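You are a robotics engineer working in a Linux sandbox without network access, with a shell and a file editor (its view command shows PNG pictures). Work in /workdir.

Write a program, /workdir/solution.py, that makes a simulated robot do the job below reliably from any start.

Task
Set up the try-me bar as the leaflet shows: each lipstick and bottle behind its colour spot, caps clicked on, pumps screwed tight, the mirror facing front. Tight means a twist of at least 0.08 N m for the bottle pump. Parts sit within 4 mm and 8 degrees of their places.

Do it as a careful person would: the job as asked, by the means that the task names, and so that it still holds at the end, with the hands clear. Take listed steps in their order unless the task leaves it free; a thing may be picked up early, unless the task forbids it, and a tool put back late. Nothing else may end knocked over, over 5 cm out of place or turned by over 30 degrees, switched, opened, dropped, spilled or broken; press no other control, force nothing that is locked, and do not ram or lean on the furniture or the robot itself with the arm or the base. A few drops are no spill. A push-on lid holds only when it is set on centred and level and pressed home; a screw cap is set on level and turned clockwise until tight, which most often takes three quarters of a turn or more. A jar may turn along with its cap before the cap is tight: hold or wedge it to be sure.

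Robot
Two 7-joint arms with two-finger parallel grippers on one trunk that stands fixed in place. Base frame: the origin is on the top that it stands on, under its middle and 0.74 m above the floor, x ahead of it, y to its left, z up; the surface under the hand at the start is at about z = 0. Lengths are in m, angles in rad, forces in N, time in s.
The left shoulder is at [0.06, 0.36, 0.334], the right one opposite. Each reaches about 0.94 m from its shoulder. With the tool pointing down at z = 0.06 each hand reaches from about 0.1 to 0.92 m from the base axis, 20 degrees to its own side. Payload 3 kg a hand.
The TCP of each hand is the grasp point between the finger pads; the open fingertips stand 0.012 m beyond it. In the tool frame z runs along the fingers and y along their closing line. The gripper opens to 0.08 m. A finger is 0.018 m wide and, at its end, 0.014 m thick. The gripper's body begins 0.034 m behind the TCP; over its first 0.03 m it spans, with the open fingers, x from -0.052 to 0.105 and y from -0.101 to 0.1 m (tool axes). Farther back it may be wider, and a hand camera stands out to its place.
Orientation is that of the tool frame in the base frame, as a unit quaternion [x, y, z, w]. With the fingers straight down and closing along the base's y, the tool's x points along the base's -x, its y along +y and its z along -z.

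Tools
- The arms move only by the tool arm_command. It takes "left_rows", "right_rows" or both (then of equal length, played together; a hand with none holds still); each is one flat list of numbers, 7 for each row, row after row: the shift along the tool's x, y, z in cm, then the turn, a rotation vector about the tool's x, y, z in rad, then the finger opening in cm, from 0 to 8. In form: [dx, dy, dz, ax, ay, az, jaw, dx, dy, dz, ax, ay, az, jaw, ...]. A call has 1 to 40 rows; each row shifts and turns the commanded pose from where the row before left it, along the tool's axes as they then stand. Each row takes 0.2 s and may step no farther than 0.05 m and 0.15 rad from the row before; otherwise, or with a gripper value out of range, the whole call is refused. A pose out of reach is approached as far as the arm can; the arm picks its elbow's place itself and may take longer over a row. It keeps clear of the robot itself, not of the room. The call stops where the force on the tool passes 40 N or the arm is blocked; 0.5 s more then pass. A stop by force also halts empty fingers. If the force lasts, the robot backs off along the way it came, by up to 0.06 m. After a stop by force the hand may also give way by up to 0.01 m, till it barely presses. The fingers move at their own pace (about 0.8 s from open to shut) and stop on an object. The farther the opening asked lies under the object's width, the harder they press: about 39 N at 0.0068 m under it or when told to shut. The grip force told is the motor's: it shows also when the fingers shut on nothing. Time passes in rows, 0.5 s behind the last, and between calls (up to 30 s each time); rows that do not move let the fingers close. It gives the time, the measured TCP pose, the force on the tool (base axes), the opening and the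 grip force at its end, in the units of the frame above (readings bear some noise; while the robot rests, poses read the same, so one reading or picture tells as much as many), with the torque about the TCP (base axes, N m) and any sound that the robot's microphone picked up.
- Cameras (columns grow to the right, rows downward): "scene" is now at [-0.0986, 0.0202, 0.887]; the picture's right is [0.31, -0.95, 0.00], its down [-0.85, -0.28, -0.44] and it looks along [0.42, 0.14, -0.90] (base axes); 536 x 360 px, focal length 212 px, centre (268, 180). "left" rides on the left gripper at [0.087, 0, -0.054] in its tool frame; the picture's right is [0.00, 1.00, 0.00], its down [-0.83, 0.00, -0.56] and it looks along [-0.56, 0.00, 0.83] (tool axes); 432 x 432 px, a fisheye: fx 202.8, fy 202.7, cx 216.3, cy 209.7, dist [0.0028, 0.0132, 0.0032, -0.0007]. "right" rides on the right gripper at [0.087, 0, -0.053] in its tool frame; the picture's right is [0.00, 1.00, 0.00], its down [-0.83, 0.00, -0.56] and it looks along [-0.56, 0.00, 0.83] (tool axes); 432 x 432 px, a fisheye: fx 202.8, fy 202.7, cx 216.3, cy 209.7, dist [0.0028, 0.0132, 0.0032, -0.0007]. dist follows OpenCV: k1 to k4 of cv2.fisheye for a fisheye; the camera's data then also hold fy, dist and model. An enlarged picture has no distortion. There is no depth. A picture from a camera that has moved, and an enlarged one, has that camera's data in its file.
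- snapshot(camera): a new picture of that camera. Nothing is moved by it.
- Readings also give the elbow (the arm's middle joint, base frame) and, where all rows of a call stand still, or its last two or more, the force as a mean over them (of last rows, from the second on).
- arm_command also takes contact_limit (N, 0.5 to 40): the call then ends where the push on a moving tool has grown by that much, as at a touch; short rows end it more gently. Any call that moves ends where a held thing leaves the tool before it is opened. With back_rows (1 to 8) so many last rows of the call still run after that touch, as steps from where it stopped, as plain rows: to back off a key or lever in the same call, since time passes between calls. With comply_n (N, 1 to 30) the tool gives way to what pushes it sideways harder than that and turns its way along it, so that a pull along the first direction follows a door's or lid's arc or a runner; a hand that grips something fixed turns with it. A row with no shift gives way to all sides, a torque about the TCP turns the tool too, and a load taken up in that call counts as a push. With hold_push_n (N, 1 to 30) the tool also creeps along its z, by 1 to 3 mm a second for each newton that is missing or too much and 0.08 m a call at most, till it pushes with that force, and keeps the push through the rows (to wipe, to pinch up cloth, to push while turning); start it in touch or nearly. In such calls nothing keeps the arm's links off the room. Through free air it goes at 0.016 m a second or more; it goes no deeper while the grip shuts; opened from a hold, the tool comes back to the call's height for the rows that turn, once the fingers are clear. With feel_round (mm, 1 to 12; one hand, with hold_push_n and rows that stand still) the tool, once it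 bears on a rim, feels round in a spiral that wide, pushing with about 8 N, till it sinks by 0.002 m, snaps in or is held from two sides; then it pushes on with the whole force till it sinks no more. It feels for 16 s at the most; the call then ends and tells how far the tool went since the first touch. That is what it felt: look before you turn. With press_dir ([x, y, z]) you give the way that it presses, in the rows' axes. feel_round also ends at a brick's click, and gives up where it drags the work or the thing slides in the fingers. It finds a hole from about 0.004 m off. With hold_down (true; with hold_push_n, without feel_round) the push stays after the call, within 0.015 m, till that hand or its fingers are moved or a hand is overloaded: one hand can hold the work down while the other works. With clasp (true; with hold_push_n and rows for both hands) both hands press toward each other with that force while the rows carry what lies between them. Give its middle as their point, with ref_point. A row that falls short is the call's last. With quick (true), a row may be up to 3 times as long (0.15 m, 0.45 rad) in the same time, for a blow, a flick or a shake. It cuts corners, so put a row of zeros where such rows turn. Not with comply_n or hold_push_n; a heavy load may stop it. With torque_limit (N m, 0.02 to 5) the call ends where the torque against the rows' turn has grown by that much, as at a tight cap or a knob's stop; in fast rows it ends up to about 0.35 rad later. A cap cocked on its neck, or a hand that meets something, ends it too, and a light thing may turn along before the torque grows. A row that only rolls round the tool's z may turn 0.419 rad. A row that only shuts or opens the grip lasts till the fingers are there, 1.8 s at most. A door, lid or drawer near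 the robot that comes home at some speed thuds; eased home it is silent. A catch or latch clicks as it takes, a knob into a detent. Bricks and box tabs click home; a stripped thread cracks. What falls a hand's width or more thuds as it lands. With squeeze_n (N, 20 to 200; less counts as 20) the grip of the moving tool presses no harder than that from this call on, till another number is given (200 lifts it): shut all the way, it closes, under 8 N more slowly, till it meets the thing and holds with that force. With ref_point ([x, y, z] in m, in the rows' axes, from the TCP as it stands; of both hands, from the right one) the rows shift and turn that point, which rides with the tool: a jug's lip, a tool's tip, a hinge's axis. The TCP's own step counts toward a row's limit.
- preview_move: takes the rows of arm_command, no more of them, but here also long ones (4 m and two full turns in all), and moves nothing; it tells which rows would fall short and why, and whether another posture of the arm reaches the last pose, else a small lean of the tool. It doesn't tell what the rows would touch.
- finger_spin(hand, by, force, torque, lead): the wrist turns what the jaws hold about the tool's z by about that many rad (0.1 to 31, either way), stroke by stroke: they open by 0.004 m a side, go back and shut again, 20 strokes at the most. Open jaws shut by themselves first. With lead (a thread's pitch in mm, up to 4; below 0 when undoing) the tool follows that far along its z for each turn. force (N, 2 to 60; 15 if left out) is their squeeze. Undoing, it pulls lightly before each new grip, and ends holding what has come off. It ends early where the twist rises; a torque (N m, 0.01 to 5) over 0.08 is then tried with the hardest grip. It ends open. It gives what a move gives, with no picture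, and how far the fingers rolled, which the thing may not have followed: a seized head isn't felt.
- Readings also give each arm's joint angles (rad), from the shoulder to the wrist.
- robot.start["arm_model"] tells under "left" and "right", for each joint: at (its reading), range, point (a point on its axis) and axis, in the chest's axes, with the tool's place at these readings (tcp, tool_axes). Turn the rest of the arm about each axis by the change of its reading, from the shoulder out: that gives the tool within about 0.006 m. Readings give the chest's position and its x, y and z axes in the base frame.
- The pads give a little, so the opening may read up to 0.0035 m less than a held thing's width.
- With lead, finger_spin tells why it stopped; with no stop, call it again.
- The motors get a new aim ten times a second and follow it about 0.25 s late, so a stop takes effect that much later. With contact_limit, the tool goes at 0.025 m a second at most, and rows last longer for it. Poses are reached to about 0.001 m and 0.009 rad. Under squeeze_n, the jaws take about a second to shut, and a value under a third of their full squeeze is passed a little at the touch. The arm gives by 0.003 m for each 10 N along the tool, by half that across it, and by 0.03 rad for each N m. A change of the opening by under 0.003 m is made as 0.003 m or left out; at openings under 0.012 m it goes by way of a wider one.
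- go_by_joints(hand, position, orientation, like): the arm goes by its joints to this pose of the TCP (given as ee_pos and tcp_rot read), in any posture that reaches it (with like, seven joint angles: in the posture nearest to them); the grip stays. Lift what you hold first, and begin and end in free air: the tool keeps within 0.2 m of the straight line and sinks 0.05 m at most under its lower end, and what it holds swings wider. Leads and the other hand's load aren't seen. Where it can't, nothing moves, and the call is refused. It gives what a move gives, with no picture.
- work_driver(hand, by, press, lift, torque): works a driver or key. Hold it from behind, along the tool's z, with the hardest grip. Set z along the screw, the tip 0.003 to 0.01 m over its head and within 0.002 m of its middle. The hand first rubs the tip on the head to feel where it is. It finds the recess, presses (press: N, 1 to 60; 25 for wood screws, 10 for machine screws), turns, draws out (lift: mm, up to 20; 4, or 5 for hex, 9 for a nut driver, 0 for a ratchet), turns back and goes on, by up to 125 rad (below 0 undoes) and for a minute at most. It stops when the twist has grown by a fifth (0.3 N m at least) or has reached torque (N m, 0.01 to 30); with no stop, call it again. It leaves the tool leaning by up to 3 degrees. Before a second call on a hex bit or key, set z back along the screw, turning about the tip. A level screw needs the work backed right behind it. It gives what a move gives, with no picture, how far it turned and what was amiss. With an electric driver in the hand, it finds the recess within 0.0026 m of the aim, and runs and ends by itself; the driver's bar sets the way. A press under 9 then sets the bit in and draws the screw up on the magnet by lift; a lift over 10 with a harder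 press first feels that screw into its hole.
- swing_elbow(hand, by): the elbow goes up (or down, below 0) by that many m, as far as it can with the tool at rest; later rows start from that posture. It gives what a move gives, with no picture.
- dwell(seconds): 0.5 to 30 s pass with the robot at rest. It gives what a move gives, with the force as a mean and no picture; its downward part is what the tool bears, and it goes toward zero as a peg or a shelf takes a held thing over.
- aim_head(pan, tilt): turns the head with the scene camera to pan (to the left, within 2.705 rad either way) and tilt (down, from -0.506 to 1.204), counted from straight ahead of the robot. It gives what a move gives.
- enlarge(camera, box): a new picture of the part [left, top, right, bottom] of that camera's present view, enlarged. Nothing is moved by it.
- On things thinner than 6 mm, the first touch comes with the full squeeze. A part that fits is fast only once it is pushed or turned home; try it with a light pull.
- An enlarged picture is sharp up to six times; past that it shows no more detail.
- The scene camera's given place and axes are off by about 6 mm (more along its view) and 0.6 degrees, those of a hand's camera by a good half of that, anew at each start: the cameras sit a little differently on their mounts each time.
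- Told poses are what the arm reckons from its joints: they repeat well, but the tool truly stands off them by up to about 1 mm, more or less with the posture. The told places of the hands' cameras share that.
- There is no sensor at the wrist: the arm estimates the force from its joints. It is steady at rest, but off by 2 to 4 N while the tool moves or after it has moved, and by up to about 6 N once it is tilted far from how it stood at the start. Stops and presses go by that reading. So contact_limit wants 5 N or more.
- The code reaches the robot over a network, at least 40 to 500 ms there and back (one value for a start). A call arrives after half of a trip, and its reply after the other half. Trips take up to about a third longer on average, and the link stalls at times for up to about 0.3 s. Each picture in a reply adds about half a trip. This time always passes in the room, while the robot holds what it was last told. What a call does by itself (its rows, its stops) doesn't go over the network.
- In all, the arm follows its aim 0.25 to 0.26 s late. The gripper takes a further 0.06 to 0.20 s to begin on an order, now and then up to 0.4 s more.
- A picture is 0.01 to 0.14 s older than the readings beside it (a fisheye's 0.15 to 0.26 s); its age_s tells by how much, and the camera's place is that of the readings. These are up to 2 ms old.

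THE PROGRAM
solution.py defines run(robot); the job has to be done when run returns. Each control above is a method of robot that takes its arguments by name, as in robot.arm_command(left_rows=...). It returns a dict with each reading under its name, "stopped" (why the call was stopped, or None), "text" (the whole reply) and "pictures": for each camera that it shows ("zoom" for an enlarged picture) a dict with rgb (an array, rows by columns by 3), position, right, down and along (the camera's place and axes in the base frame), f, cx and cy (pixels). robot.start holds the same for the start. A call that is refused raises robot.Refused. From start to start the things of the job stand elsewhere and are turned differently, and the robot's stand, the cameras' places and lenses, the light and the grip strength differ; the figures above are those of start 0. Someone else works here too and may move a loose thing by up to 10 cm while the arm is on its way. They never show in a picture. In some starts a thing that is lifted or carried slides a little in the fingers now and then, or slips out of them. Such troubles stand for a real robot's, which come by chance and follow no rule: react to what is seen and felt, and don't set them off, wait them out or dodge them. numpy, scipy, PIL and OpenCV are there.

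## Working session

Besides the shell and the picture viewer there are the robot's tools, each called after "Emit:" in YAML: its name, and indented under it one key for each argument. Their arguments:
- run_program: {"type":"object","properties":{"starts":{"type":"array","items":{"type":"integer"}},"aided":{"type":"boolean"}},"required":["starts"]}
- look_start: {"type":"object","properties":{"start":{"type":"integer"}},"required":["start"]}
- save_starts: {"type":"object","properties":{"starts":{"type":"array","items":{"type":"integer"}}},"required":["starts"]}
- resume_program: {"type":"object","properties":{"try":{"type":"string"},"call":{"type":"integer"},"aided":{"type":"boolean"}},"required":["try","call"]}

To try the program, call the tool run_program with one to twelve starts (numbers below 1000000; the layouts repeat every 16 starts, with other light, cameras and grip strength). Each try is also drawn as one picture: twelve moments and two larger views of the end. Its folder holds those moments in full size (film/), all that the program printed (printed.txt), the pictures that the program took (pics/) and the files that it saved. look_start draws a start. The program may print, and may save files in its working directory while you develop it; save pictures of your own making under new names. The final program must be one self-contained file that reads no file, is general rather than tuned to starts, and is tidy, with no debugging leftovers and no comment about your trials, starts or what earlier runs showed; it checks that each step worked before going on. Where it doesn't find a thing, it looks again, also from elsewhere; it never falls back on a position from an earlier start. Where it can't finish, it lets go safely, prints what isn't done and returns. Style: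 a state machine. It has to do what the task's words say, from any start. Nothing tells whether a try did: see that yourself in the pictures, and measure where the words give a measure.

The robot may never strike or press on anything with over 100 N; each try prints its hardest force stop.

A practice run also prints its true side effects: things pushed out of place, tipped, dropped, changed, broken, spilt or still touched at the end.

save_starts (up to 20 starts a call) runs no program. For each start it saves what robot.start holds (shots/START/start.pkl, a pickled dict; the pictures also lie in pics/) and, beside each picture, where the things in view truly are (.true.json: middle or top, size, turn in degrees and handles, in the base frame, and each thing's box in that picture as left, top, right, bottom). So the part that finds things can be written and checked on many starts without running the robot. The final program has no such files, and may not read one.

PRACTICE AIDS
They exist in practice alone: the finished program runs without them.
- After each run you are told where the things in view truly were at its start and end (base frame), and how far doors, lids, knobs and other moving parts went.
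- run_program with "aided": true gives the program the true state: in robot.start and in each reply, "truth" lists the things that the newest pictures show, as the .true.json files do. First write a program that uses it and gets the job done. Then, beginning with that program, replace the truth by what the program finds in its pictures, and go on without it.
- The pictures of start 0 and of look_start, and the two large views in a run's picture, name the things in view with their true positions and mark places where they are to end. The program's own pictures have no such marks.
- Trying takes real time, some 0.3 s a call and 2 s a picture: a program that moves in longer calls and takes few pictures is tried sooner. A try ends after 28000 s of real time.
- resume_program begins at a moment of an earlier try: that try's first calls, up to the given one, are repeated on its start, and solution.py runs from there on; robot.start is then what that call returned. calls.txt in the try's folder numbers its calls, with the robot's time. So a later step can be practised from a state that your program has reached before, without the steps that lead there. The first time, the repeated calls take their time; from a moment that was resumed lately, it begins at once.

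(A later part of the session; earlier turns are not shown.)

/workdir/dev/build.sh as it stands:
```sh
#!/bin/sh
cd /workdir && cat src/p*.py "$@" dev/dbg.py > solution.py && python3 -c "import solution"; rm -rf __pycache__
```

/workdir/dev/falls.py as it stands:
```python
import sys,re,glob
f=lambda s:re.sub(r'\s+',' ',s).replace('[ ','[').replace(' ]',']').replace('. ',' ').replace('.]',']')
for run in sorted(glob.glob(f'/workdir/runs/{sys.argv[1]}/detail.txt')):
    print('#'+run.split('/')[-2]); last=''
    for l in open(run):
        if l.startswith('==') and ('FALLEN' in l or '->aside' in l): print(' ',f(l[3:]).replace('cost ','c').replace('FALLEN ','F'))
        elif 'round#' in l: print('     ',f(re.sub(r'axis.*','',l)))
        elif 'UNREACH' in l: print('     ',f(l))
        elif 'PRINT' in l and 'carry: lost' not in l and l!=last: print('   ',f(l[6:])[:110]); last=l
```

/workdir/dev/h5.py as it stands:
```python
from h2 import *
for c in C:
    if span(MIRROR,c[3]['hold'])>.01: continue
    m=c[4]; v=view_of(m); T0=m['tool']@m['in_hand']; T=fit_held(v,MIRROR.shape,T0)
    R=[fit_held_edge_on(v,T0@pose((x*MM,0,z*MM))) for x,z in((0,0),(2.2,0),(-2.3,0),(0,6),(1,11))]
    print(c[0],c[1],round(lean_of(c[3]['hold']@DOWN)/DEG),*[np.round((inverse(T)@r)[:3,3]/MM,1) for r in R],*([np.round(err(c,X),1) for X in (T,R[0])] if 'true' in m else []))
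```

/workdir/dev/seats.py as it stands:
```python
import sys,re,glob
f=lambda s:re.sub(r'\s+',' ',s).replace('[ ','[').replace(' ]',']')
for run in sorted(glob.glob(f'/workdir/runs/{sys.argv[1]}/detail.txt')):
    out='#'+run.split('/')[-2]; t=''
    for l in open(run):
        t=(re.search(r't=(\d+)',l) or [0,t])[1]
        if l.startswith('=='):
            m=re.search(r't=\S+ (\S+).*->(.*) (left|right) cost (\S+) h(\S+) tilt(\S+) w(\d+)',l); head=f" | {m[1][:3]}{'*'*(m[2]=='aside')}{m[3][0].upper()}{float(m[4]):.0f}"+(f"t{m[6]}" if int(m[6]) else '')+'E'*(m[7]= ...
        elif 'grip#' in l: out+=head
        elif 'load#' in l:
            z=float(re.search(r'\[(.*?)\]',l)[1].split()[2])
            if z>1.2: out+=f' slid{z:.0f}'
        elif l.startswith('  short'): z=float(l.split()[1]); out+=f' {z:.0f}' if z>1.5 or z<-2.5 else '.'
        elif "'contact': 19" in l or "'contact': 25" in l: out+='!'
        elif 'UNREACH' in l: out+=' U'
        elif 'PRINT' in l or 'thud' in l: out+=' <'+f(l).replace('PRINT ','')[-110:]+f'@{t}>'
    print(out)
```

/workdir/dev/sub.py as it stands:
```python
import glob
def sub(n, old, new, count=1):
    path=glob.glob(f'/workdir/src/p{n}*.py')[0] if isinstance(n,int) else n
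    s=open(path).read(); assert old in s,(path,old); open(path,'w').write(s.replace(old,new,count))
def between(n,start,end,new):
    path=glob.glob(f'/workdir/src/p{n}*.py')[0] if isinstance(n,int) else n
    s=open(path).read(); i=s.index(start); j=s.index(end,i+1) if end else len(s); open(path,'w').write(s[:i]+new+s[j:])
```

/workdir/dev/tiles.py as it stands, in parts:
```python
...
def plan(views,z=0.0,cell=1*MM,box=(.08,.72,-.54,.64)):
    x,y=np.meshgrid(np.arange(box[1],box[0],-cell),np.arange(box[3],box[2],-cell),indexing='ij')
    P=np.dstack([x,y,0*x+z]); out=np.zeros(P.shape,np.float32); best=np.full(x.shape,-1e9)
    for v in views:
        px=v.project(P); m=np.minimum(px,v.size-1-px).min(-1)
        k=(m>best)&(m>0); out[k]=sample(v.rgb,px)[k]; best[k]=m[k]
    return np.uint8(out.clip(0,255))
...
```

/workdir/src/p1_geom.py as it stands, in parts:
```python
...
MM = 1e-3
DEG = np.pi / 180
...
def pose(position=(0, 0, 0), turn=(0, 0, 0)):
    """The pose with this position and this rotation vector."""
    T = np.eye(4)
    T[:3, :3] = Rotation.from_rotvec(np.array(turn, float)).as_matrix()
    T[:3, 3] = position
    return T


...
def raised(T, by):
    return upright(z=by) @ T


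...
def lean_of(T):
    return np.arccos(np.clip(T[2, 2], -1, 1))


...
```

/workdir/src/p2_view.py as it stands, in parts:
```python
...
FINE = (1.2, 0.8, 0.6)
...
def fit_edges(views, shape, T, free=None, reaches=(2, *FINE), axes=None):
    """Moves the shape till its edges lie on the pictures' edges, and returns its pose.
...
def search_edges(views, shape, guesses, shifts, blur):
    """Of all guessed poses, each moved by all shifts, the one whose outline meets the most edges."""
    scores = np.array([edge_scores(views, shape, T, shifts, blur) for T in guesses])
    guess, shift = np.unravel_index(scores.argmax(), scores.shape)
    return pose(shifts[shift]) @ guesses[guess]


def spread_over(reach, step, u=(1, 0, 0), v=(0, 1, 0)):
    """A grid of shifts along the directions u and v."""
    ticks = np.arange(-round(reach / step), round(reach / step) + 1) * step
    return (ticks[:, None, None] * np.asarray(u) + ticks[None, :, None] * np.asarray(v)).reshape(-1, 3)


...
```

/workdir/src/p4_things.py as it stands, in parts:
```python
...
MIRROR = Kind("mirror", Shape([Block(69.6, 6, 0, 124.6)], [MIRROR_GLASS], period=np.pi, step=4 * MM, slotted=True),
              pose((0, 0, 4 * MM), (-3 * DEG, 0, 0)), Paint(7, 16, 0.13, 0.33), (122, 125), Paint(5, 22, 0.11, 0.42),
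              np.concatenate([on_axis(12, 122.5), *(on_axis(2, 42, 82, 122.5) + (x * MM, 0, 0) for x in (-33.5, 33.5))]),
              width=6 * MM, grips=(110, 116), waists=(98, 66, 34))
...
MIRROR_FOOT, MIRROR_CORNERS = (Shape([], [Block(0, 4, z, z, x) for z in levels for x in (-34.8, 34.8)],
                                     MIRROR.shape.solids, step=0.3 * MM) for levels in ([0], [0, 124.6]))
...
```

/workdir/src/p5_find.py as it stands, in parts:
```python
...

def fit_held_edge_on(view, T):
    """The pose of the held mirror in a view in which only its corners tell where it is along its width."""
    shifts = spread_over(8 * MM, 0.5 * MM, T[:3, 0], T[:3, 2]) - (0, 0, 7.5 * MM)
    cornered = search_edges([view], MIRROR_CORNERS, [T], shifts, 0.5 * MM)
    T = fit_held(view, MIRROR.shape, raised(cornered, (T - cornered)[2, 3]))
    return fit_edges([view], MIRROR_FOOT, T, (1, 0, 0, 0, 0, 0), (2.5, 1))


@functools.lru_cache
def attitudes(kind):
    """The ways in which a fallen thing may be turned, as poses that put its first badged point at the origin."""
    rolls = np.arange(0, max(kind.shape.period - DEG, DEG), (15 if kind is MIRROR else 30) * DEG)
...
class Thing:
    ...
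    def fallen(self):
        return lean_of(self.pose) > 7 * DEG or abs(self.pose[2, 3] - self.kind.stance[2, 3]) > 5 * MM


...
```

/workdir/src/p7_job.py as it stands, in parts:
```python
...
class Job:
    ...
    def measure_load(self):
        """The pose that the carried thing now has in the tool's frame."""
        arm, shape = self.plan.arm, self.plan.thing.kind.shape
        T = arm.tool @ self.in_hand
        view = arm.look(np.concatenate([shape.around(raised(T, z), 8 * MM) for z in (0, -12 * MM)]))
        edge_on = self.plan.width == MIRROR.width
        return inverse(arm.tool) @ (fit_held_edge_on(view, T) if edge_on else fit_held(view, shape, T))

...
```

```bash
cd /workdir/dev; cat > ed19.py <<'EOF'
from sub import *
between(5,'def fit_held_edge_on','@functools','''def fit_held_edge_on(view, T):
    """The pose of the held mirror in a view in which only its corners tell where it is in its plane."""
    T = fit_edges([view], MIRROR.shape, T, (0, 1, 0, 0, 0, 0), (1.5, 1))
    shifts = spread_over(8 * MM, 0.5 * MM, T[:3, 0], T[:3, 2]) - (0, 0, 7.5 * MM)
    cornered = search_edges([view], MIRROR_CORNERS, [T], shifts, 0.5 * MM)
    slid = (T - cornered)[2, 3]
    T = fit_edges([view], MIRROR.shape, raised(cornered, slid * (slid < 2 * MM)), (0, 1, 0, 1, 0, 1), FINE)
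    return fit_edges([view], MIRROR_FOOT, T, (1, 0, 0, 0, 0, 0), (2.5, 1))


''')
sub(7,'edge_on = self.plan.width == MIRROR.width\n','edge_on = self.plan.width == MIRROR.width and abs(self.plan.hold[0, 3]) < MM\n')
EOF
python3 ed19.py; python3 h5.py | grep -v " 58 " | sed 's/  */ /g; s/\[ /[/g'
```

```text
021_start0 99 0 [0.9 -0.2 -0. ] [0.9 0. 0. ] [0.9 -0. -0. ] [0.9 -0. 0. ] [0.9 -0. 0. ] [-1.4 -1.6 -0.9] [-0.5 -1.8 -0.9]
021_start10 65 0 [-0.3 -0.4 -0. ] [-0.3 0.3 -0. ] [-0.3 -0.4 0. ] [-1.3 -1.2 3. ] [-1.3 -0.6 3. ] [1.3 1. -0.7] [1. 0.7 -0.7]
021_start12 63 0 [0. 0. -0.] [-0. 0. 0.] [-0. 0. -0.] [-0.3 0. 1. ] [-0.3 0. 1. ] [-0.5 -0.6 -0. ] [-0.4 -0.6 -0. ]
021_start14 63 0 [-0. 0.2 0. ] [-0. 0.2 -0. ] [-0. 0.1 0. ] [-0.3 -0.2 1. ] [-0.3 -0.2 1. ] [0.4 0.1 -0.2] [0.4 0.2 -0.2]
021_start3 64 0 [0.4 -0. 0. ] [0.4 0. -0. ] [0.4 -0. 0. ] [-0.3 -0.3 2. ] [-0.2 -0.3 2. ] [-2. -0.9 -0.8] [-1.6 -0.9 -0.8]
021_start5 134 24 [-0.4 -0.1 -3. ] [-0.3 -0.1 -4. ] [-0.3 -0.1 -4. ] [-1.1 0.3 3. ] [-1.1 0.3 3. ] [-1.7 -0.5 -0.5] [-2.1 -0.5 -3.5]
021_start6 118 0 [-0.2 -0.2 0. ] [-0.2 -0.1 -0. ] [-0.2 -0.1 0. ] [-0.4 -0.2 0.5] [-0.4 -0.2 0.5] [0.8 0.7 0.3] [0.6 0.6 0.3]
021_start7 64 0 [-0.2 -0. -0. ] [-0.2 -0. 0. ] [-0.2 -0. -0. ] [-0.6 -0.1 1. ] [-0.6 -0.1 1. ] [1.4 -0.6 -0.7] [1.2 -0.7 -0.7]
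021_start9 63 0 [0.2 0. 0. ] [0.2 -0. -0. ] [0.2 0. 0. ] [0.2 0. 0. ] [0.2 0.3 0. ] [1.1 -0.8 -0.4] [1.3 -0.8 -0.4]
022_start25 171 12 [-1.2 -0.1 -0. ] [-1.2 -0.2 -0. ] [-1.2 0.1 0. ] [-1.7 -0. 2. ] [-1.7 -0. 2. ]
023_start16 151 0 [-0.1 -0. 0. ] [-0.1 -0. 0. ] [-0.1 -0. -0. ] [-0.4 0.1 1. ] [-0.4 0.1 1. ] [0.4 -0.9 -0.5] [0.3 -0.9 -0.5]
024_start32 263 0 [0.6 -0. -0. ] [0.6 -0. 0. ] [0.6 0.7 -0. ] [0.1 0.1 1.5] [0.1 0.1 1.5] [-2.7 -0.5 -0.5] [-2. -0.5 -0.5]
024_start34 94 0 [-0. 0.1 0. ] [-0. 0. -0.] [-0. 0. 0.] [-0.2 0. 0.5] [-0.2 0. 0.5] [0.7 -0.3 -0.7] [0.7 -0.2 -0.7]
024_start36 200 24 [-0.3 0.1 0. ] [-0.4 -0. 0. ] [-0.4 -0. -0. ] [-1. 0.5 6. ] [-1.2 -0. 7.5] [0.5 -1.4 -0.5] [0.3 -1.3 -0.5]
024_start38 86 0 [0.7 -0. -0. ] [0.6 0.3 0. ] [0.6 0.3 -0. ] [0.2 -0.1 1.5] [0.2 -0.1 1.5] [-2. -0.1 -0.2] [-1.4 -0.2 -0.2]
024_start39 97 0 [0.1 0. -0. ] [0.1 -0. 0. ] [0.1 0. -0. ] [-0.3 0. 1. ] [-0.3 -0. 1. ] [0.7 -0.9 -0.1] [0.7 -0.9 -0.1]
025_start100 63 0 [0.1 -0. -0. ] [0.1 -0. 0. ] [0.1 -0. -0. ] [-0.5 -0. 2. ] [-0.5 -0. 2. ]
025_start101 63 0 [0.6 0.2 0. ] [0.6 0.2 -0. ] [0.6 0.2 0. ] [0.1 -0.2 1.5] [0.1 -0.2 1.5]
025_start104 120 36 [-0.3 -0.1 -0. ] [-0.3 0.2 -0. ] [-0.3 0.2 0. ] [-0.6 2. 4. ] [-0.5 -0.1 4. ]
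025_start106 64 0 [-0.6 -0. -0. ] [-0.6 -0. -0. ] [-0.6 -0. 0. ] [-0.3 -0. -0.5] [-0.6 -0. 0. ]
025_start108 63 0 [-1.3 -0.2 2.4] [-1.3 -0.2 2.4] [-1.3 -0.2 2.3] [-1.5 -0.2 2.9] [-1.5 -0.1 2.9]
025_start110 106 0 [-0.6 0. -0. ] [-0.6 -0. -0. ] [-0.6 -0. 0. ] [-1.5 0.1 3. ] [-1.5 0.1 3. ]
025_start110 113 0 [1.2 -0. 0. ] [1.2 -0. 0. ] [1.2 -0. 0. ] [0.9 0. 1. ] [0.9 0. 1. ]
028_start48 108 0 [-0. -0. 0.] [0. 0. 0.] [0. 0. -0.] [-0.5 0. 1.5] [-0.5 -0. 1.5] [-0.3 -0.5 -0.1] [-0.3 -0.4 -0.1]
028_start55 122 0 [0.3 -0. -0. ] [0.3 -0.2 0. ] [0.3 -0.4 -0. ] [0.5 -0.3 0.5] [0.5 -0.3 0.5] [-0.6 -0.4 -0.3] [-0.3 -0.4 -0.3]
028_start57 93 12 [1.8 0.2 4.8] [1.8 0.2 4.8] [1.8 0.2 4.8] [1.4 0.2 3.8] [1.4 0.2 3.8] [-0.5 -0.3 -5.4] [1.4 -0.1 -0.5]
029_start112 68 0 [-1.2 -0.4 3.1] [-1.2 -0.4 3.1] [-1.2 -0.4 3.1] [-1.7 -0.4 4.6] [-1.7 -0.4 4.6]
029_start113 67 12 [2.7 0.4 -0. ] [2.6 0.4 -0. ] [2.7 -0. -0. ] [2.7 0.2 -0. ] [2.4 0.1 0.5]
029_start114 67 0 [0.1 0. 0. ] [0. 0. 0.] [0. 0. -0.] [-0.6 -0.2 2. ] [-0.6 -0.2 2. ]
029_start115 63 0 [2.1 0. 0. ] [2.1 0. -0. ] [2.1 0.1 0. ] [1.9 0. 0.5] [1.9 0. 0.5]
029_start118 63 0 [0. 0. -0.] [-0. 0. 0.] [0. -0. -0.] [-0.8 -0. 2.5] [-0.8 -0. 2.5]
029_start119 64 0 [-0. -0. 0.] [-0. 0. 0.] [-0. -0. -0.] [-0.9 0.4 2.5] [-0.9 0.4 2.5]
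029_start121 63 0 [-0. -0. 0.] [-0. 0. -0.] [-0. -0.1 0. ] [-0.3 0. 1. ] [-0.3 0. 1. ]
029_start126 63 0 [-4.9 0.5 -0. ] [-4.9 0.4 -0. ] [-4.9 0.5 -0. ] [-5.2 0.6 1. ] [-5.2 0.6 1. ]
```

```bash
cd /workdir/dev; cat > ed20.py <<'EOF'
from sub import *
sub(5,'''        return lean_of(self.pose) > 7 * DEG or abs(self.pose[2, 3] - self.kind.stance[2, 3]) > 5 * MM
''','''        erect = lean_of(self.pose) < (10 if self.kind.shape.slotted else 7) * DEG
        return not erect or abs(self.pose[2, 3] - self.kind.stance[2, 3]) > 5 * MM
''')
EOF
python3 ed20.py; cd ..; dev/build.sh dev/drop3.py
```

```text
(no output)
```

Emit:
run_program:
  starts: [49,50,51,53,55,58,59,61,63]
  aided: true

```text
start 49: the program ran to its end; ended at 847 s after 424 calls; force stops 0; side effects: none; picture: runs/030_start49/film.png
truly, at the start (base frame, m): try-me bar middle [0.366, 0.098, 0.016], turned -84.0 degrees; ruby tester lipstick middle [0.382, 0.364, 0.035], turned -84.0 degrees; coral tester lipstick middle [0.287, 0.307, 0.035], turned -119.0 degrees; petal tester lipstick middle [0.391, 0.298, 0.035], turned -73.0 degrees; plum tester lipstick middle [0.259, 0.361, 0.035], turned -73.0 degrees; buff tester bottle middle [0.354, -0.248, 0.037], turned -114.0 degrees; pecan tester bottle middle [0.389, -0.18, 0.037], turned -83.0 degrees; tester mirror middle [0.315, 0.497, 0.067], turned -121.0 degrees; swab pot middle [0.514, -0.15, 0.039], turned 26.0 degrees; lipstick cap middle [0.182, 0.128, 0.021], turned 80.0 degrees; lipstick cap middle [0.204, 0.047, 0.021], turned 81.0 degrees; lipstick cap middle [0.245, 0.03, 0.021], turned 93.0 degrees; lipstick cap middle [0.185, -0.014, 0.021], turned 86.0 degrees; bottle pump middle [0.203, -0.122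, 0.052], turned -71.0 degrees; bottle pump middle [0.224, -0.182, 0.052], turned -71.0 degrees; mirror rest middle [0.312, 0.498, 0.011], turned -121.0 degrees
truly, at the end (base frame, m): try-me bar middle [0.366, 0.098, 0.016], turned -84.0 degrees; ruby tester lipstick middle [0.382, 0.362, 0.035], turned -88.0 degrees; coral tester lipstick middle [0.287, 0.307, 0.035], turned -119.0 degrees; petal tester lipstick middle [0.391, 0.298, 0.035], turned -73.0 degrees; plum tester lipstick middle [0.439, 0.461, 0.035], turned 5.0 degrees; buff tester bottle middle [0.354, -0.248, 0.037], turned -114.0 degrees; pecan tester bottle middle [0.389, -0.18, 0.037], turned -83.0 degrees; tester mirror middle [0.42, 0.067, 0.073], turned -84.0 degrees; swab pot middle [0.514, -0.15, 0.039], turned 26.0 degrees; lipstick cap middle [0.182, 0.128, 0.021], turned 80.0 degrees; lipstick cap middle [0.204, 0.047, 0.021], turned 81.0 degrees; lipstick cap middle [0.245, 0.03, 0.021], turned 93.0 degrees; lipstick cap middle [0.185, -0.014, 0.021], turned 86.0 degrees; bottle pump middle [0.203, -0.122, 0.052], turned -71.0 degrees; bottle pump middle [0.224, -0.182, 0.052], turned -71.0 degrees
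DROP mirror row 5 tes.mir[405. 409.   3.]/90
carry: lost
DROP mirror row 3 tes.mir[237. 459.  18.]/95
carry: lost
Not done: buf, pec, pum, pum, swa, rub, cor, pet, plu, cap, cap, cap, cap

start 50: the program ran to its end; ended at 915 s after 440 calls; force stops 0; side effects: none; picture: runs/030_start50/film.png
truly, at the start (base frame, m): try-me bar middle [0.367, 0.031, 0.016], turned -92.0 degrees; ruby tester lipstick middle [0.367, 0.223, 0.035], turned -55.0 degrees; coral tester lipstick middle [0.257, 0.253, 0.035], turned 59.0 degrees; petal tester lipstick middle [0.428, 0.292, 0.035], turned -92.0 degrees; plum tester lipstick middle [0.28, 0.316, 0.035], turned 85.0 degrees; buff tester bottle middle [0.431, -0.309, 0.037], turned -75.0 degrees; pecan tester bottle middle [0.386, -0.162, 0.037], turned -82.0 degrees; tester mirror middle [0.446, 0.419, 0.067], turned -121.0 degrees; swab pot middle [0.508, -0.233, 0.039], turned 117.0 degrees; bottle pump middle [0.279, -0.209, 0.052], turned -114.0 degrees; bottle pump middle [0.253, -0.267, 0.052], turned -114.0 degrees; mirror rest middle [0.443, 0.421, 0.011], turned -121.0 degrees; try-me bar leaflet middle [0.586, 0.115, 0.133], turned -85.0 degrees; broad security case middle [0.445, -0.39, 0.038], turned -86.0 degrees
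truly, at the end (base frame, m): try-me bar middle [0.367, 0.031, 0.016], turned -92.0 degrees; ruby tester lipstick middle [0.367, 0.223, 0.035], turned -55.0 degrees; coral tester lipstick middle [0.257, 0.253, 0.035], turned 59.0 degrees; petal tester lipstick middle [0.428, 0.292, 0.035], turned -92.0 degrees; plum tester lipstick middle [0.28, 0.316, 0.035], turned 85.0 degrees; buff tester bottle middle [0.431, -0.309, 0.037], turned -75.0 degrees; pecan tester bottle middle [0.386, -0.162, 0.037], turned -82.0 degrees; tester mirror middle [0.416, -0.007, 0.073], turned -92.0 degrees; swab pot middle [0.508, -0.233, 0.039], turned 117.0 degrees; lipstick cap middle [0.194, 0.139, 0.021], turned 113.0 degrees; lipstick cap middle [0.217, 0.064, 0.021], turned 76.0 degrees; lipstick cap middle [0.218, 0.018, 0.021], turned 88.0 degrees; lipstick cap middle [0.161, -0.02, 0.021], turned -48.0 degrees; bottle pump middle [0.279, -0.209, 0.052], turned -114.0 degrees; bottle pump middle [0.253, -0.267, 0.052], turned -114.0 degrees
DROP mirror row 2 
carry: lost
DROP mirror row 3 tes.mir[426. 431.  73.]/19
carry: lost
reach: the hand met something beside the mirror
DROP mirror row 2 
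carry: lost
DROP mirror row 2 
carry: lost
Not done: buf, pec, pum, pum, swa, rub, cor, pet, plu, cap, cap, cap, cap

start 51: the program ran to its end; ended at 1260 s after 615 calls; force stops 0; side effects: none; picture: runs/030_start51/film.png
truly, at the start (base frame, m): try-me bar middle [0.35, 0.051, 0.016], turned -87.0 degrees; ruby tester lipstick middle [0.242, 0.251, 0.035], turned -95.0 degrees; coral tester lipstick middle [0.2, 0.199, 0.035], turned -167.0 degrees; petal tester lipstick middle [0.291, 0.259, 0.035], turned 40.0 degrees; plum tester lipstick middle [0.274, 0.346, 0.035], turned -51.0 degrees; buff tester bottle middle [0.35, -0.312, 0.037], turned -110.0 degrees; pecan tester bottle middle [0.359, -0.146, 0.037], turned -80.0 degrees; tester mirror middle [0.392, 0.463, 0.067], turned -94.0 degrees; swab pot middle [0.544, -0.166, 0.039], turned 125.0 degrees; lipstick cap middle [0.216, 0.109, 0.021], turned 92.0 degrees; lipstick cap middle [0.203, -0.005, 0.021], turned 87.0 degrees; bottle pump middle [0.274, -0.15, 0.052], turned -87.0 degrees; bottle pump middle [0.278, -0.214, 0.052], turned -87.0 degrees; try-me bar leaflet middle [0.566, 0.129, 0.133], turned -88.0 degrees; pump holder middle [0.276, -0.182, 0.028], turned -87.0 degrees; mirror rest middle [0.389, 0.463, 0.011], turned -94.0 degrees
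truly, at the end (base frame, m): try-me bar middle [0.35, 0.051, 0.016], turned -87.0 degrees; ruby tester lipstick middle [0.242, 0.251, 0.035], turned -95.0 degrees; coral tester lipstick middle [0.2, 0.199, 0.035], turned -167.0 degrees; petal tester lipstick middle [0.291, 0.259, 0.035], turned 40.0 degrees; plum tester lipstick middle [0.272, 0.344, 0.035], turned -48.0 degrees; buff tester bottle middle [0.35, -0.312, 0.037], turned -110.0 degrees; pecan tester bottle middle [0.359, -0.146, 0.037], turned -80.0 degrees; tester mirror middle [0.403, 0.017, 0.073], turned -87.0 degrees; swab pot middle [0.544, -0.166, 0.039], turned 125.0 degrees; lipstick cap middle [0.143, 0.128, 0.021], turned 42.0 degrees; lipstick cap middle [0.216, 0.109, 0.021], turned 92.0 degrees; lipstick cap middle [0.183, 0.039, 0.021], turned 67.0 degrees; lipstick cap middle [0.203, -0.005, 0.021], turned 87.0 degrees; bottle pump middle [0.274, -0.15, 0.052], turned -87.0 degrees; bottle pump middle [0.278, -0.214, 0.052], turned -87.0 degrees
DROP mirror row 1 tes.mir[474. 442.  14.]/100
carry: lost
DROP mirror row 1 
carry: lost
DROP mirror row 2 tes.mir[311. 418.  16.]/98
carry: lost
DROP mirror row 2 tes.mir[468. 466.  15.]/101
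carry: lost
Not done: buf, pec, pum, pum, swa, rub, cor, pet, plu, cap, cap, cap, cap

start 53: the program ran to its end; ended at 1228 s after 619 calls; force stops 0; side effects: none; picture: runs/030_start53/film.png
truly, at the start (base frame, m): try-me bar middle [0.325, 0.063, 0.016], turned -95.0 degrees; ruby tester lipstick middle [0.363, 0.247, 0.035], turned -75.0 degrees; coral tester lipstick middle [0.217, 0.28, 0.035], turned -103.0 degrees; petal tester lipstick middle [0.443, 0.16, 0.035], turned -85.0 degrees; plum tester lipstick middle [0.292, 0.387, 0.035], turned -81.0 degrees; buff tester bottle middle [0.327, -0.249, 0.037], turned -112.0 degrees; pecan tester bottle middle [0.292, -0.184, 0.037], turned -54.0 degrees; tester mirror middle [0.467, 0.358, 0.067], turned -76.0 degrees; swab pot middle [0.404, -0.149, 0.039], turned 164.0 degrees; lipstick cap middle [0.17, 0.221, 0.021], turned 7.0 degrees; lipstick cap middle [0.196, 0.171, 0.021], turned 125.0 degrees; lipstick cap middle [0.158, 0.082, 0.021], turned 72.0 degrees; lipstick cap middle [0.114, 0.09, 0.021], turned 53.0 degrees; bottle pump middle [0.171, -0.152, 0.052], turned -53.0 degrees; bottle pump middle [0.209, -0.203, 0.052], turned -53.0 degrees; mirror rest middle [0.464, 0.357, 0.011], turned -76.0 degrees
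truly, at the end (base frame, m): try-me bar middle [0.325, 0.063, 0.016], turned -95.0 degrees; ruby tester lipstick middle [0.551, 0.401, 0.035], turned -140.0 degrees; coral tester lipstick middle [0.217, 0.28, 0.035], turned -103.0 degrees; petal tester lipstick middle [0.504, 0.531, 0.035], turned 175.0 degrees; plum tester lipstick middle [0.292, 0.387, 0.035], turned -81.0 degrees; buff tester bottle middle [0.327, -0.249, 0.037], turned -112.0 degrees; pecan tester bottle middle [0.292, -0.184, 0.037], turned -54.0 degrees; tester mirror middle [0.373, 0.022, 0.073], turned -95.0 degrees; swab pot middle [0.404, -0.149, 0.039], turned 164.0 degrees; lipstick cap middle [0.17, 0.221, 0.021], turned 7.0 degrees; lipstick cap middle [0.196, 0.171, 0.021], turned 125.0 degrees; lipstick cap middle [0.158, 0.082, 0.021], turned 72.0 degrees; lipstick cap middle [0.114, 0.09, 0.021], turned 53.0 degrees; bottle pump middle [0.171, -0.152, 0.052], turned -53.0 degrees; bottle pump middle [0.209, -0.203, 0.052], turned -53.0 degrees; shipping label middle [0.17, 0.74, 0.075], turned -90.0 degrees
DROP mirror row 2 
carry: lost
DROP mirror row 2 
carry: lost
DROP mirror row 3 tes.mir[395. 306.  15.]/101
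carry: lost
DROP mirror row 2 tes.mir[480. 362.  73.]/20
carry: lost
reach: the hand met something beside the mirror
Not done: buf, pec, pum, pum, swa, rub, cor, pet, plu, cap, cap, cap, cap

start 55: the program ran to its end; ended at 1551 s after 714 calls; force stops 0; side effects: none; picture: runs/030_start55/film.png
truly, at the start (base frame, m): try-me bar middle [0.36, -0.032, 0.016], turned -93.0 degrees; ruby tester lipstick middle [0.444, 0.254, 0.035], turned -82.0 degrees; coral tester lipstick middle [0.197, 0.046, 0.035], turned -88.0 degrees; petal tester lipstick middle [0.323, 0.151, 0.035], turned -119.0 degrees; plum tester lipstick middle [0.233, 0.241, 0.035], turned -39.0 degrees; buff tester bottle middle [0.41, -0.38, 0.037], turned -107.0 degrees; pecan tester bottle middle [0.415, -0.242, 0.037], turned -67.0 degrees; tester mirror middle [0.36, 0.324, 0.067], turned -113.0 degrees; swab pot middle [0.536, -0.282, 0.039], turned 107.0 degrees; lipstick cap middle [0.247, 0.054, 0.021], turned -89.0 degrees; lipstick cap middle [0.316, -0.223, 0.021], turned 68.0 degrees; bottle pump middle [0.332, -0.325, 0.052], turned -112.0 degrees; bottle pump middle [0.308, -0.384, 0.052], turned -112.0 degrees; broad security case middle [0.445, -0.49, 0.038], turned -86.0 degrees; try-me bar leaflet middle [0.582, -0.016, 0.133], turned -90.0 degrees; slim security case middle [0.445, -0.595, 0.046], turned -98.0 degrees
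truly, at the end (base frame, m): try-me bar middle [0.36, -0.032, 0.016], turned -93.0 degrees; ruby tester lipstick middle [0.444, 0.254, 0.035], turned -83.0 degrees; coral tester lipstick middle [0.197, 0.046, 0.035], turned -88.0 degrees; petal tester lipstick middle [0.323, 0.151, 0.035], turned -119.0 degrees; plum tester lipstick middle [0.233, 0.241, 0.035], turned -39.0 degrees; buff tester bottle middle [0.41, -0.38, 0.037], turned -107.0 degrees; pecan tester bottle middle [0.415, -0.242, 0.037], turned -67.0 degrees; tester mirror middle [0.41, -0.071, 0.073], turned -93.0 degrees; swab pot middle [0.536, -0.282, 0.039], turned 107.0 degrees; lipstick cap middle [0.247, 0.054, 0.021], turned -89.0 degrees; lipstick cap middle [0.229, -0.031, 0.021], turned 72.0 degrees; lipstick cap middle [0.316, -0.223, 0.021], turned 68.0 degrees; lipstick cap middle [0.167, -0.128, 0.021], turned 70.0 degrees; bottle pump middle [0.332, -0.325, 0.052], turned -112.0 degrees; bottle pump middle [0.308, -0.384, 0.052], turned -112.0 degrees
DROP mirror row 7 tes.mir[408. 209.  35.]/90
carry: lost
DROP mirror row 2 tes.mir[296. 245.  16.]/100
carry: lost
DROP mirror row 2 tes.mir[302. 375.  16.]/102
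carry: lost
DROP mirror row 7 tes.mir[322. 259.  18.]/83
carry: lost
Not done: buf, pec, pum, pum, swa, rub, cor, pet, plu, cap, cap, cap, cap

start 58: the program ran to its end; ended at 1636 s after 675 calls; force stops 0; side effects: none; picture: runs/030_start58/film.png
truly, at the start (base frame, m): try-me bar middle [0.357, 0.045, 0.016], turned -85.0 degrees; ruby tester lipstick middle [0.385, 0.309, 0.035], turned -37.0 degrees; coral tester lipstick middle [0.426, 0.302, 0.035], turned -175.0 degrees; petal tester lipstick middle [0.31, 0.247, 0.035], turned -80.0 degrees; plum tester lipstick middle [0.224, 0.338, 0.035], turned -109.0 degrees; buff tester bottle middle [0.437, -0.307, 0.037], turned -79.0 degrees; pecan tester bottle middle [0.431, -0.215, 0.037], turned -91.0 degrees; tester mirror middle [0.348, 0.471, 0.067], turned -74.0 degrees; swab pot middle [0.522, -0.199, 0.039], turned 108.0 degrees; lipstick cap middle [0.255, -0.146, 0.021], turned 86.0 degrees; bottle pump middle [0.342, -0.188, 0.052], turned -112.0 degrees; bottle pump middle [0.318, -0.247, 0.052], turned -112.0 degrees; try-me bar leaflet middle [0.57, 0.078, 0.133], turned -86.0 degrees; broad security case middle [0.445, -0.39, 0.038], turned -86.0 degrees; pump holder middle [0.33, -0.218, 0.028], turned -112.0 degrees; tall security case middle [0.335, -0.41, 0.054], turned -84.0 degrees
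truly, at the end (base frame, m): try-me bar middle [0.357, 0.045, 0.016], turned -85.0 degrees; ruby tester lipstick middle [0.42, 0.53, 0.035], turned 140.0 degrees; coral tester lipstick middle [0.55, 0.435, 0.035], turned 5.0 degrees; petal tester lipstick middle [0.31, 0.247, 0.035], turned -80.0 degrees; plum tester lipstick middle [0.224, 0.338, 0.035], turned -109.0 degrees; buff tester bottle middle [0.437, -0.307, 0.037], turned -79.0 degrees; pecan tester bottle middle [0.431, -0.215, 0.037], turned -91.0 degrees; tester mirror middle [0.41, 0.014, 0.073], turned -85.0 degrees; swab pot middle [0.522, -0.199, 0.039], turned 108.0 degrees; lipstick cap middle [0.181, 0.102, 0.021], turned 80.0 degrees; lipstick cap middle [0.197, -0.036, 0.021], turned -32.0 degrees; lipstick cap middle [0.2, 0.038, 0.021], turned 70.0 degrees; lipstick cap middle [0.255, -0.146, 0.021], turned 86.0 degrees; bottle pump middle [0.342, -0.188, 0.052], turned -112.0 degrees; bottle pump middle [0.318, -0.247, 0.052], turned -112.0 degrees
DROP mirror row 1 
carry: lost
DROP mirror row 3 tes.mir[324. 463.  73.]/20
carry: lost
DROP mirror row 5 cor.lip[449. 201.  10.]/90 tes.mir[464. 329.   5.]/89
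carry: lost
DROP mirror row 2 
carry: lost
Not done: buf, pec, pum, pum, swa, rub, cor, pet, plu, cap, cap, cap, cap

start 59: the program ran to its end; ended at 738 s after 387 calls; force stops 0; side effects: none; picture: runs/030_start59/film.png
truly, at the start (base frame, m): try-me bar middle [0.333, 0.006, 0.016], turned -94.0 degrees; ruby tester lipstick middle [0.419, 0.192, 0.035], turned -64.0 degrees; coral tester lipstick middle [0.253, 0.242, 0.035], turned -66.0 degrees; petal tester lipstick middle [0.351, 0.23, 0.035], turned -114.0 degrees; plum tester lipstick middle [0.183, 0.127, 0.035], turned -172.0 degrees; buff tester bottle middle [0.279, -0.22, 0.037], turned 85.0 degrees; pecan tester bottle middle [0.41, -0.184, 0.037], turned -107.0 degrees; tester mirror middle [0.285, 0.406, 0.067], turned -76.0 degrees; swab pot middle [0.455, -0.246, 0.039], turned -117.0 degrees; lipstick cap middle [0.221, 0.046, 0.021], turned 90.0 degrees; lipstick cap middle [0.118, -0.076, 0.021], turned 104.0 degrees; bottle pump middle [0.192, -0.18, 0.052], turned -108.0 degrees; bottle pump middle [0.172, -0.241, 0.052], turned -108.0 degrees; try-me bar leaflet middle [0.579, 0.051, 0.133], turned -90.0 degrees; broad security case middle [0.395, -0.44, 0.038], turned -86.0 degrees
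truly, at the end (base frame, m): try-me bar middle [0.333, 0.006, 0.016], turned -94.0 degrees; ruby tester lipstick middle [0.419, 0.192, 0.035], turned -64.0 degrees; coral tester lipstick middle [0.253, 0.242, 0.035], turned -66.0 degrees; petal tester lipstick middle [0.351, 0.23, 0.035], turned -114.0 degrees; plum tester lipstick middle [0.183, 0.127, 0.035], turned -172.0 degrees; buff tester bottle middle [0.279, -0.22, 0.037], turned 85.0 degrees; pecan tester bottle middle [0.41, -0.184, 0.037], turned -107.0 degrees; tester mirror middle [0.385, -0.034, 0.073], turned -94.0 degrees; swab pot middle [0.455, -0.246, 0.039], turned -117.0 degrees; lipstick cap middle [0.163, 0.024, 0.021], turned 119.0 degrees; lipstick cap middle [0.221, 0.046, 0.021], turned 90.0 degrees; lipstick cap middle [0.162, -0.054, 0.021], turned 107.0 degrees; lipstick cap middle [0.118, -0.076, 0.021], turned 104.0 degrees; bottle pump middle [0.192, -0.18, 0.052], turned -108.0 degrees; bottle pump middle [0.172, -0.241, 0.052], turned -108.0 degrees
DROP mirror row 2 
carry: lost
DROP mirror row 3 
carry: lost
DROP mirror row 2 
carry: lost
DROP mirror row 2 
carry: lost
Not done: buf, pec, pum, pum, swa, rub, cor, pet, plu, cap, cap, cap, cap

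start 61: the program ran to its end; ended at 1256 s after 645 calls; force stops 0; side effects: none; picture: runs/030_start61/film.png
truly, at the start (base frame, m): try-me bar middle [0.305, 0.061, 0.016], turned -90.0 degrees; ruby tester lipstick middle [0.345, 0.367, 0.035], turned -94.0 degrees; coral tester lipstick middle [0.302, 0.312, 0.035], turned -129.0 degrees; petal tester lipstick middle [0.423, 0.26, 0.035], turned -86.0 degrees; plum tester lipstick middle [0.229, 0.271, 0.035], turned 61.0 degrees; buff tester bottle middle [0.36, -0.22, 0.037], turned -87.0 degrees; pecan tester bottle middle [0.427, -0.043, 0.037], turned -59.0 degrees; tester mirror middle [0.285, 0.478, 0.067], turned -80.0 degrees; swab pot middle [0.431, -0.157, 0.039], turned 110.0 degrees; bottle pump middle [0.259, -0.134, 0.052], turned -73.0 degrees; bottle pump middle [0.278, -0.196, 0.052], turned -73.0 degrees; try-me bar leaflet middle [0.588, 0.108, 0.133], turned -92.0 degrees; mirror rest middle [0.282, 0.477, 0.011], turned -80.0 degrees
truly, at the end (base frame, m): try-me bar middle [0.305, 0.061, 0.016], turned -90.0 degrees; ruby tester lipstick middle [0.345, 0.367, 0.035], turned -94.0 degrees; coral tester lipstick middle [0.302, 0.312, 0.035], turned -129.0 degrees; petal tester lipstick middle [0.423, 0.26, 0.035], turned -86.0 degrees; plum tester lipstick middle [0.229, 0.271, 0.035], turned 61.0 degrees; buff tester bottle middle [0.36, -0.22, 0.037], turned -87.0 degrees; pecan tester bottle middle [0.427, -0.043, 0.037], turned -59.0 degrees; tester mirror middle [0.36, 0.024, 0.073], turned -90.0 degrees; swab pot middle [0.431, -0.157, 0.039], turned 110.0 degrees; lipstick cap middle [0.137, 0.096, 0.021], turned 89.0 degrees; lipstick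 cap middle [0.195, 0.194, 0.021], turned 75.0 degrees; lipstick cap middle [0.181, 0.085, 0.021], turned 75.0 degrees; lipstick cap middle [0.159, -0.009, 0.021], turned 70.0 degrees; bottle pump middle [0.259, -0.134, 0.052], turned -73.0 degrees; bottle pump middle [0.278, -0.196, 0.052], turned -73.0 degrees; shipping label middle [0.17, 0.74, 0.075], turned -90.0 degrees
DROP mirror row 5 tes.mir[404. 458.   3.]/90
carry: lost
DROP mirror row 3 
carry: lost
DROP mirror row 3 tes.mir[223. 465.  18.]/104
carry: lost
DROP mirror row 1 tes.mir[242. 446.  19.]/100
carry: lost
reach: the hand met something beside the mirror
Not done: buf, pec, pum, pum, swa, rub, cor, pet, plu, cap, cap, cap, cap

start 63: the program ran to its end; ended at 1253 s after 599 calls; force stops 0; side effects: none; picture: runs/030_start63/film.png
truly, at the start (base frame, m): try-me bar middle [0.327, 0.017, 0.016], turned -92.0 degrees; ruby tester lipstick middle [0.358, 0.317, 0.035], turned -74.0 degrees; coral tester lipstick middle [0.201, 0.173, 0.035], turned -133.0 degrees; petal tester lipstick middle [0.325, 0.192, 0.035], turned -91.0 degrees; plum tester lipstick middle [0.222, 0.234, 0.035], turned -78.0 degrees; buff tester bottle middle [0.512, -0.255, 0.037], turned 33.0 degrees; pecan tester bottle middle [0.37, -0.201, 0.037], turned -50.0 degrees; tester mirror middle [0.281, 0.355, 0.067], turned -97.0 degrees; swab pot middle [0.41, -0.27, 0.039], turned 108.0 degrees; lipstick cap middle [0.11, -0.034, 0.021], turned -122.0 degrees; bottle pump middle [0.294, -0.194, 0.052], turned -95.0 degrees; bottle pump middle [0.289, -0.258, 0.052], turned -95.0 degrees; try-me bar leaflet middle [0.525, 0.07, 0.133], turned -87.0 degrees; pump holder middle [0.292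, -0.226, 0.028], turned -95.0 degrees; broad security case middle [0.395, -0.44, 0.038], turned -86.0 degrees; tall security case middle [0.285, -0.46, 0.054], turned -84.0 degrees
truly, at the end (base frame, m): try-me bar middle [0.327, 0.017, 0.016], turned -92.0 degrees; ruby tester lipstick middle [0.435, 0.399, 0.035], turned -137.0 degrees; coral tester lipstick middle [0.548, -0.5, 0.035], turned 134.0 degrees; petal tester lipstick middle [0.472, 0.53, 0.035], turned -92.0 degrees; plum tester lipstick middle [0.548, -0.367, 0.035], turned -92.0 degrees; buff tester bottle middle [0.512, -0.255, 0.037], turned 33.0 degrees; pecan tester bottle middle [0.37, -0.201, 0.037], turned -50.0 degrees; tester mirror middle [0.305, 0.29, 0.035], turned -104.0 degrees; swab pot middle [0.41, -0.27, 0.039], turned 108.0 degrees; lipstick cap middle [0.173, 0.065, 0.021], turned 69.0 degrees; lipstick cap middle [0.176, 0.021, 0.021], turned -35.0 degrees; bottle pump middle [0.294, -0.194, 0.052], turned -95.0 degrees; bottle pump middle [0.289, -0.258, 0.052], turned -95.0 degrees; shipping label middle [0.17, 0.64, 0.075], turned -90.0 degrees
DROP mirror row 2 
carry: lost
DROP mirror row 1 
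carry: lost
DROP mirror row 2 
carry: lost
DROP mirror row 7 tes.mir[305. 290.  35.]/90
carry: lost
choose: the mirror is not in sight, or not in reach
choose: the mirror is not in sight, or not in reach
choose: the mirror is not in sight, or not in reach
Not done: buf, pec, pum, pum, swa, mir, rub, cor, pet, plu, cap, cap, cap, cap
```

```bash
cd /workdir; python3 dev/falls.py "030_start5[03]" | cut -c1-130; python3 dev/falls.py "030_start61" | tail -9| cut -c1-130; python3 dev/seats.py "030*" | sed 's/<[^>]*>//g' | cut -c1-300; grep -B5 "met something" runs/030*/detail.txt | cut -c14-150; cat dev/m3.py
```

```text
#030_start50
    DROP mirror row 2 
    DROP mirror row 3 tes.mir[426 431 73]/19 
       round#58+4 mirror lead [440 425 28] like 0.52 at [426.4 430.6 72.9] lean 19 
  t=469.9 mirror->rest left c12.7 h110 tilt-0 w6 at [444 420] cpu 2.0 F19 lean 19/0 to [443 421 4] 
    reach: the hand met something beside the mirror 
    DROP mirror row 2 
    Not done: buf, pec, pum, pum, swa, rub, cor, pet, plu, cap, cap, cap, cap 
#030_start53
  t=154.7 ruby lipstick->aside left c2.3 h41 tilt-0 w20 at [364 246] cpu 0.9 
  t=212.8 petal lipstick->aside left c7.5 h41 tilt-0 w20 at [444 160] cpu 0.4 
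    DROP mirror row 2 
    DROP mirror row 3 tes.mir[395 306 15]/101 
       round#80+4 mirror lead [445 310 22] like 0.56 at [395.8 305.7 14.9] lean 101 
  t=615.7 mirror->bed left c90.9 h34 tilt-74 w70 at [454 324] cpu 7.7 F101 lean 5/16 to [519 388 25] 
       round#87+4 mirror lead [464 356 24] like 0.61 at [462.2 357.1 25] lean 90 
  t=683.1 mirror->rest right c50.5 h98 tilt50 w70 at [516 388] cpu 0.5 F90 lean 40/50 to [465 357 4] 
       UNREACHABLE right [0.72 1.23 1.37] rows 21 
  t=718.4 mirror->rest right c51.5 h98 tilt-50 w70 at [516 388] cpu 0.6 F90 lean 40/50 to [465 357 4] 
       round#96+4 mirror lead [464 356 66] like 0.50 at [468.8 357.5 65.7] lean 6 
    DROP mirror row 2 tes.mir[480 362 73]/20 
       round#116+4 mirror lead [480 360 46] like 0.57 at [480.8 361.9 72.6] lean 20 
  t=950.5 mirror->rest left c13.1 h110 tilt-0 w6 at [460 357] cpu 0.5 F20 lean 20/0 to [465 357 4] 
    reach: the hand met something beside the mirror 
       round#135+4 mirror lead [465 385 46] like 0.50 at [476.8 361 72.7] lean 16 
  t=1090.0 mirror->rest left c14.5 h110 tilt-0 w6 at [461 357] cpu 0.5 F16 lean 16/0 to [465 357 4] 
       round#144+4 mirror lead [464 356 66] like 0.37 at [464.9 356.8 62.3] lean 2 
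    Not done: buf, pec, pum, pum, swa, rub, cor, pet, plu, cap, cap, cap, cap 
       round#101+4 mirror lead [282 476 66] like 0.40 at [280.3 473.1 62.3] lean 1 
    DROP mirror row 1 tes.mir[242 446 19]/100 
       round#123+4 mirror lead [290 470 28] like 0.76 at [242.4 445.6 19.2] lean 100 
  t=942.2 mirror->bed left c75.1 h34 tilt42 w70 at [277 496] cpu 4.6 F100 lean 39/48 to [495 592 3] 
       round#130+4 mirror lead [495 530 3] like 0.74 at [495.9 528.5 3] lean 90 
  t=1011.8 mirror->rest left c39.6 h98 tilt-58 w70 at [497 591] cpu 0.5 F90 lean 32/58 to [289 469 4] 
       round#139+4 mirror lead [288 469 66] like 0.50 at [292.3 469.5 66.4] lean 8 
    reach: the hand met something beside the mirror 
    Not done: buf, pec, pum, pum, swa, rub, cor, pet, plu, cap, cap, cap, cap 
#030_start49 | mirL6t-12    | mirL73t-90E. | mirL38t58E. | mirL4t12   | plu*L88t36. | mirL93t42E. | mirL34t-42E. 
#030_start50 | mirL3   | mirL3     | mirL4   | mirL6   | mirL4. 
#030_start51 | mirL3   | mirL62t-90E. | mirL30t-42E. | mirL3   | mirL4   | mirL60t58E. | mirL30t-42E. | mirL3   | mirL59t-90E. | mirL30t-42E. | mirL3. 
#030_start53 | rub*L2. | pet*L8. | mirL3   | mirL3   | mirL3   | mirL91t-74E. U | mirR52t-50E. | mirL4    | mirL14. | mirL4 slid5 -5 
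#030_start55 | mirL4   | mirL34t58. | mirR4   | mirR77t74E. | mirL40t-34E. | mirR4   | mirL66t42E. | mirL34t50E 2 | mirR6    | mirL67t74E. | mirL34t50E 3 | mirR5. 
#030_start58 | mirL4   | mirL11t12E   | mirL26t36E. | mirL4   | mirL71t-74E. | mirL33t58E. | rub*L86. | corL63t74. | cor*L34t58 -3 | mirL4   | mirL10t36. 
#030_start59 | mirL12t24E   | mirL14t36E   U U | mirL13t24E   | mirL12t24E   | mirL13t24E. 
#030_start61 | mirL11t12E   | mirL40t-58E. | mirL10t36   | mirL17t24E   | mirL72t42E. | mirL40t-58E. | mirL10t36   | mirL75t42E. | mirL40t-58E.  | mirL12t-12E. 
#030_start63 U U U U | mirL12t24E   U U | mirL15t36E   | mirL12t24E   | mirL15t36E   | pet*L70. | rub*L71t12. U U U U | plu*R87. | cor*R89.    
t50/detail.txt-  TRUE tes.mir[426. 431.  73.]/19
t50/detail.txt-== t=469.9 mirror->rest left cost 12.7 h110 tilt-0 w6 at [444. 420.] cpu 2.0 FALLEN 19 lean 19/0 to [443. 421.   4.]
t50/detail.txt-  close#63 reach share 0.72 [0.1 0.5 0.2][-0.  -0.   0.1]
t50/detail.txt-    t=499.3 l {'contact': 6} p=[412.8 438.9 146.7] F=[-0.8, 0.0, -0.9] o=15.5/0.1 TOUCH 
t50/detail.txt-    t=500.6 l {'contact': 9} p=[412.7 439.4 145.7] F=[0.0, 0.2, -0.8] o=15.5/0.0 TOUCH 
t50/detail.txt:PRINT reach: the hand met something beside the mirror

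t53/detail.txt-  TRUE tes.mir[480. 362.  73.]/20
t53/detail.txt-== t=950.5 mirror->rest left cost 13.1 h110 tilt-0 w6 at [460. 357.] cpu 0.5 FALLEN 20 lean 20/0 to [465. 357.   4.]
t53/detail.txt-  close#121 reach share 0.72 [-1.7 -0.2  0.1][0.  0.  0.1]
t53/detail.txt-    t=977.5 l {'contact': 6} p=[498.1 363.9 146.7] F=[-2.1, 0.5, 0.8] o=16.2/0.1 TOUCH 
t53/detail.txt-    t=979.0 l {'contact': 9} p=[497.8 364.1 144.9] F=[-1.1, 0.1, -1.3] o=16.2/0.1 TOUCH 
t53/detail.txt:PRINT reach: the hand met something beside the mirror

t61/detail.txt-  close#144 reach share 0.67 [ 0.2  1.2 -0.2][ 1.5 -0.1  1.4]
t61/detail.txt-  close#145 reach share 0.43 [ 4.4 -1.1  1.9][-2.4 -0.5  4.5]
t61/detail.txt-  close#146 reach share 0.64 [-3.1  9.3 -0.8][ 6.1  0.4 -3.5]
t61/detail.txt-    t=1107.5 l {'contact': 6} p=[295.1 469.3 143.3] F=[-0.8, 1.2, 0.6] o=15.8/0.2 TOUCH 
t61/detail.txt-    t=1108.7 l {'contact': 9} p=[295. 469. 142.] F=[-1.3, 1.5, -1.4] o=15.8/0.1 TOUCH 
t61/detail.txt:PRINT reach: the hand met something beside the mirror
from fp2 import *
def mjob(f):
    poses,run=pickle.load(open(f,'rb')); j=fake_job(run)
    for t,T in zip(j.table.things,poses): t.pose=T
    for p in j.places:
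        for t in j.table.known(p.kind):
            if norm((t.pose-j.seat_of(p))[:3,3])<.008: p.thing=t; p.done=True
    return j
def play(f):
    j=mjob(f); t0=time.time(); o=f[8:-3]+':'
    for _ in range(9):
        if not any(t.fallen for t in j.wanted(j.places)): break
        try: j.choose()
        except Setback as x: o+=' NONE'; break
        p=j.plan; o+=' '+say(p)+f'{np.int32(apply(p.goal,p.thing.kind.shape.middle)/MM)}|'
        if not p.place.kind: p.thing.moves+=1; p.thing.pose=p.goal
        else: p.place.thing=p.thing; p.place.done=True; p.thing.pose=j.seat_of(p.place)
    print(o,f'{time.time()-t0:.0f}s',flush=True)
if __name__=='__main__':
    import multiprocessing as mp
    cv2.setNumThreads(1); mp.Pool(2).map(play,sorted(glob.glob('cases/m_*.pk')),1)
```

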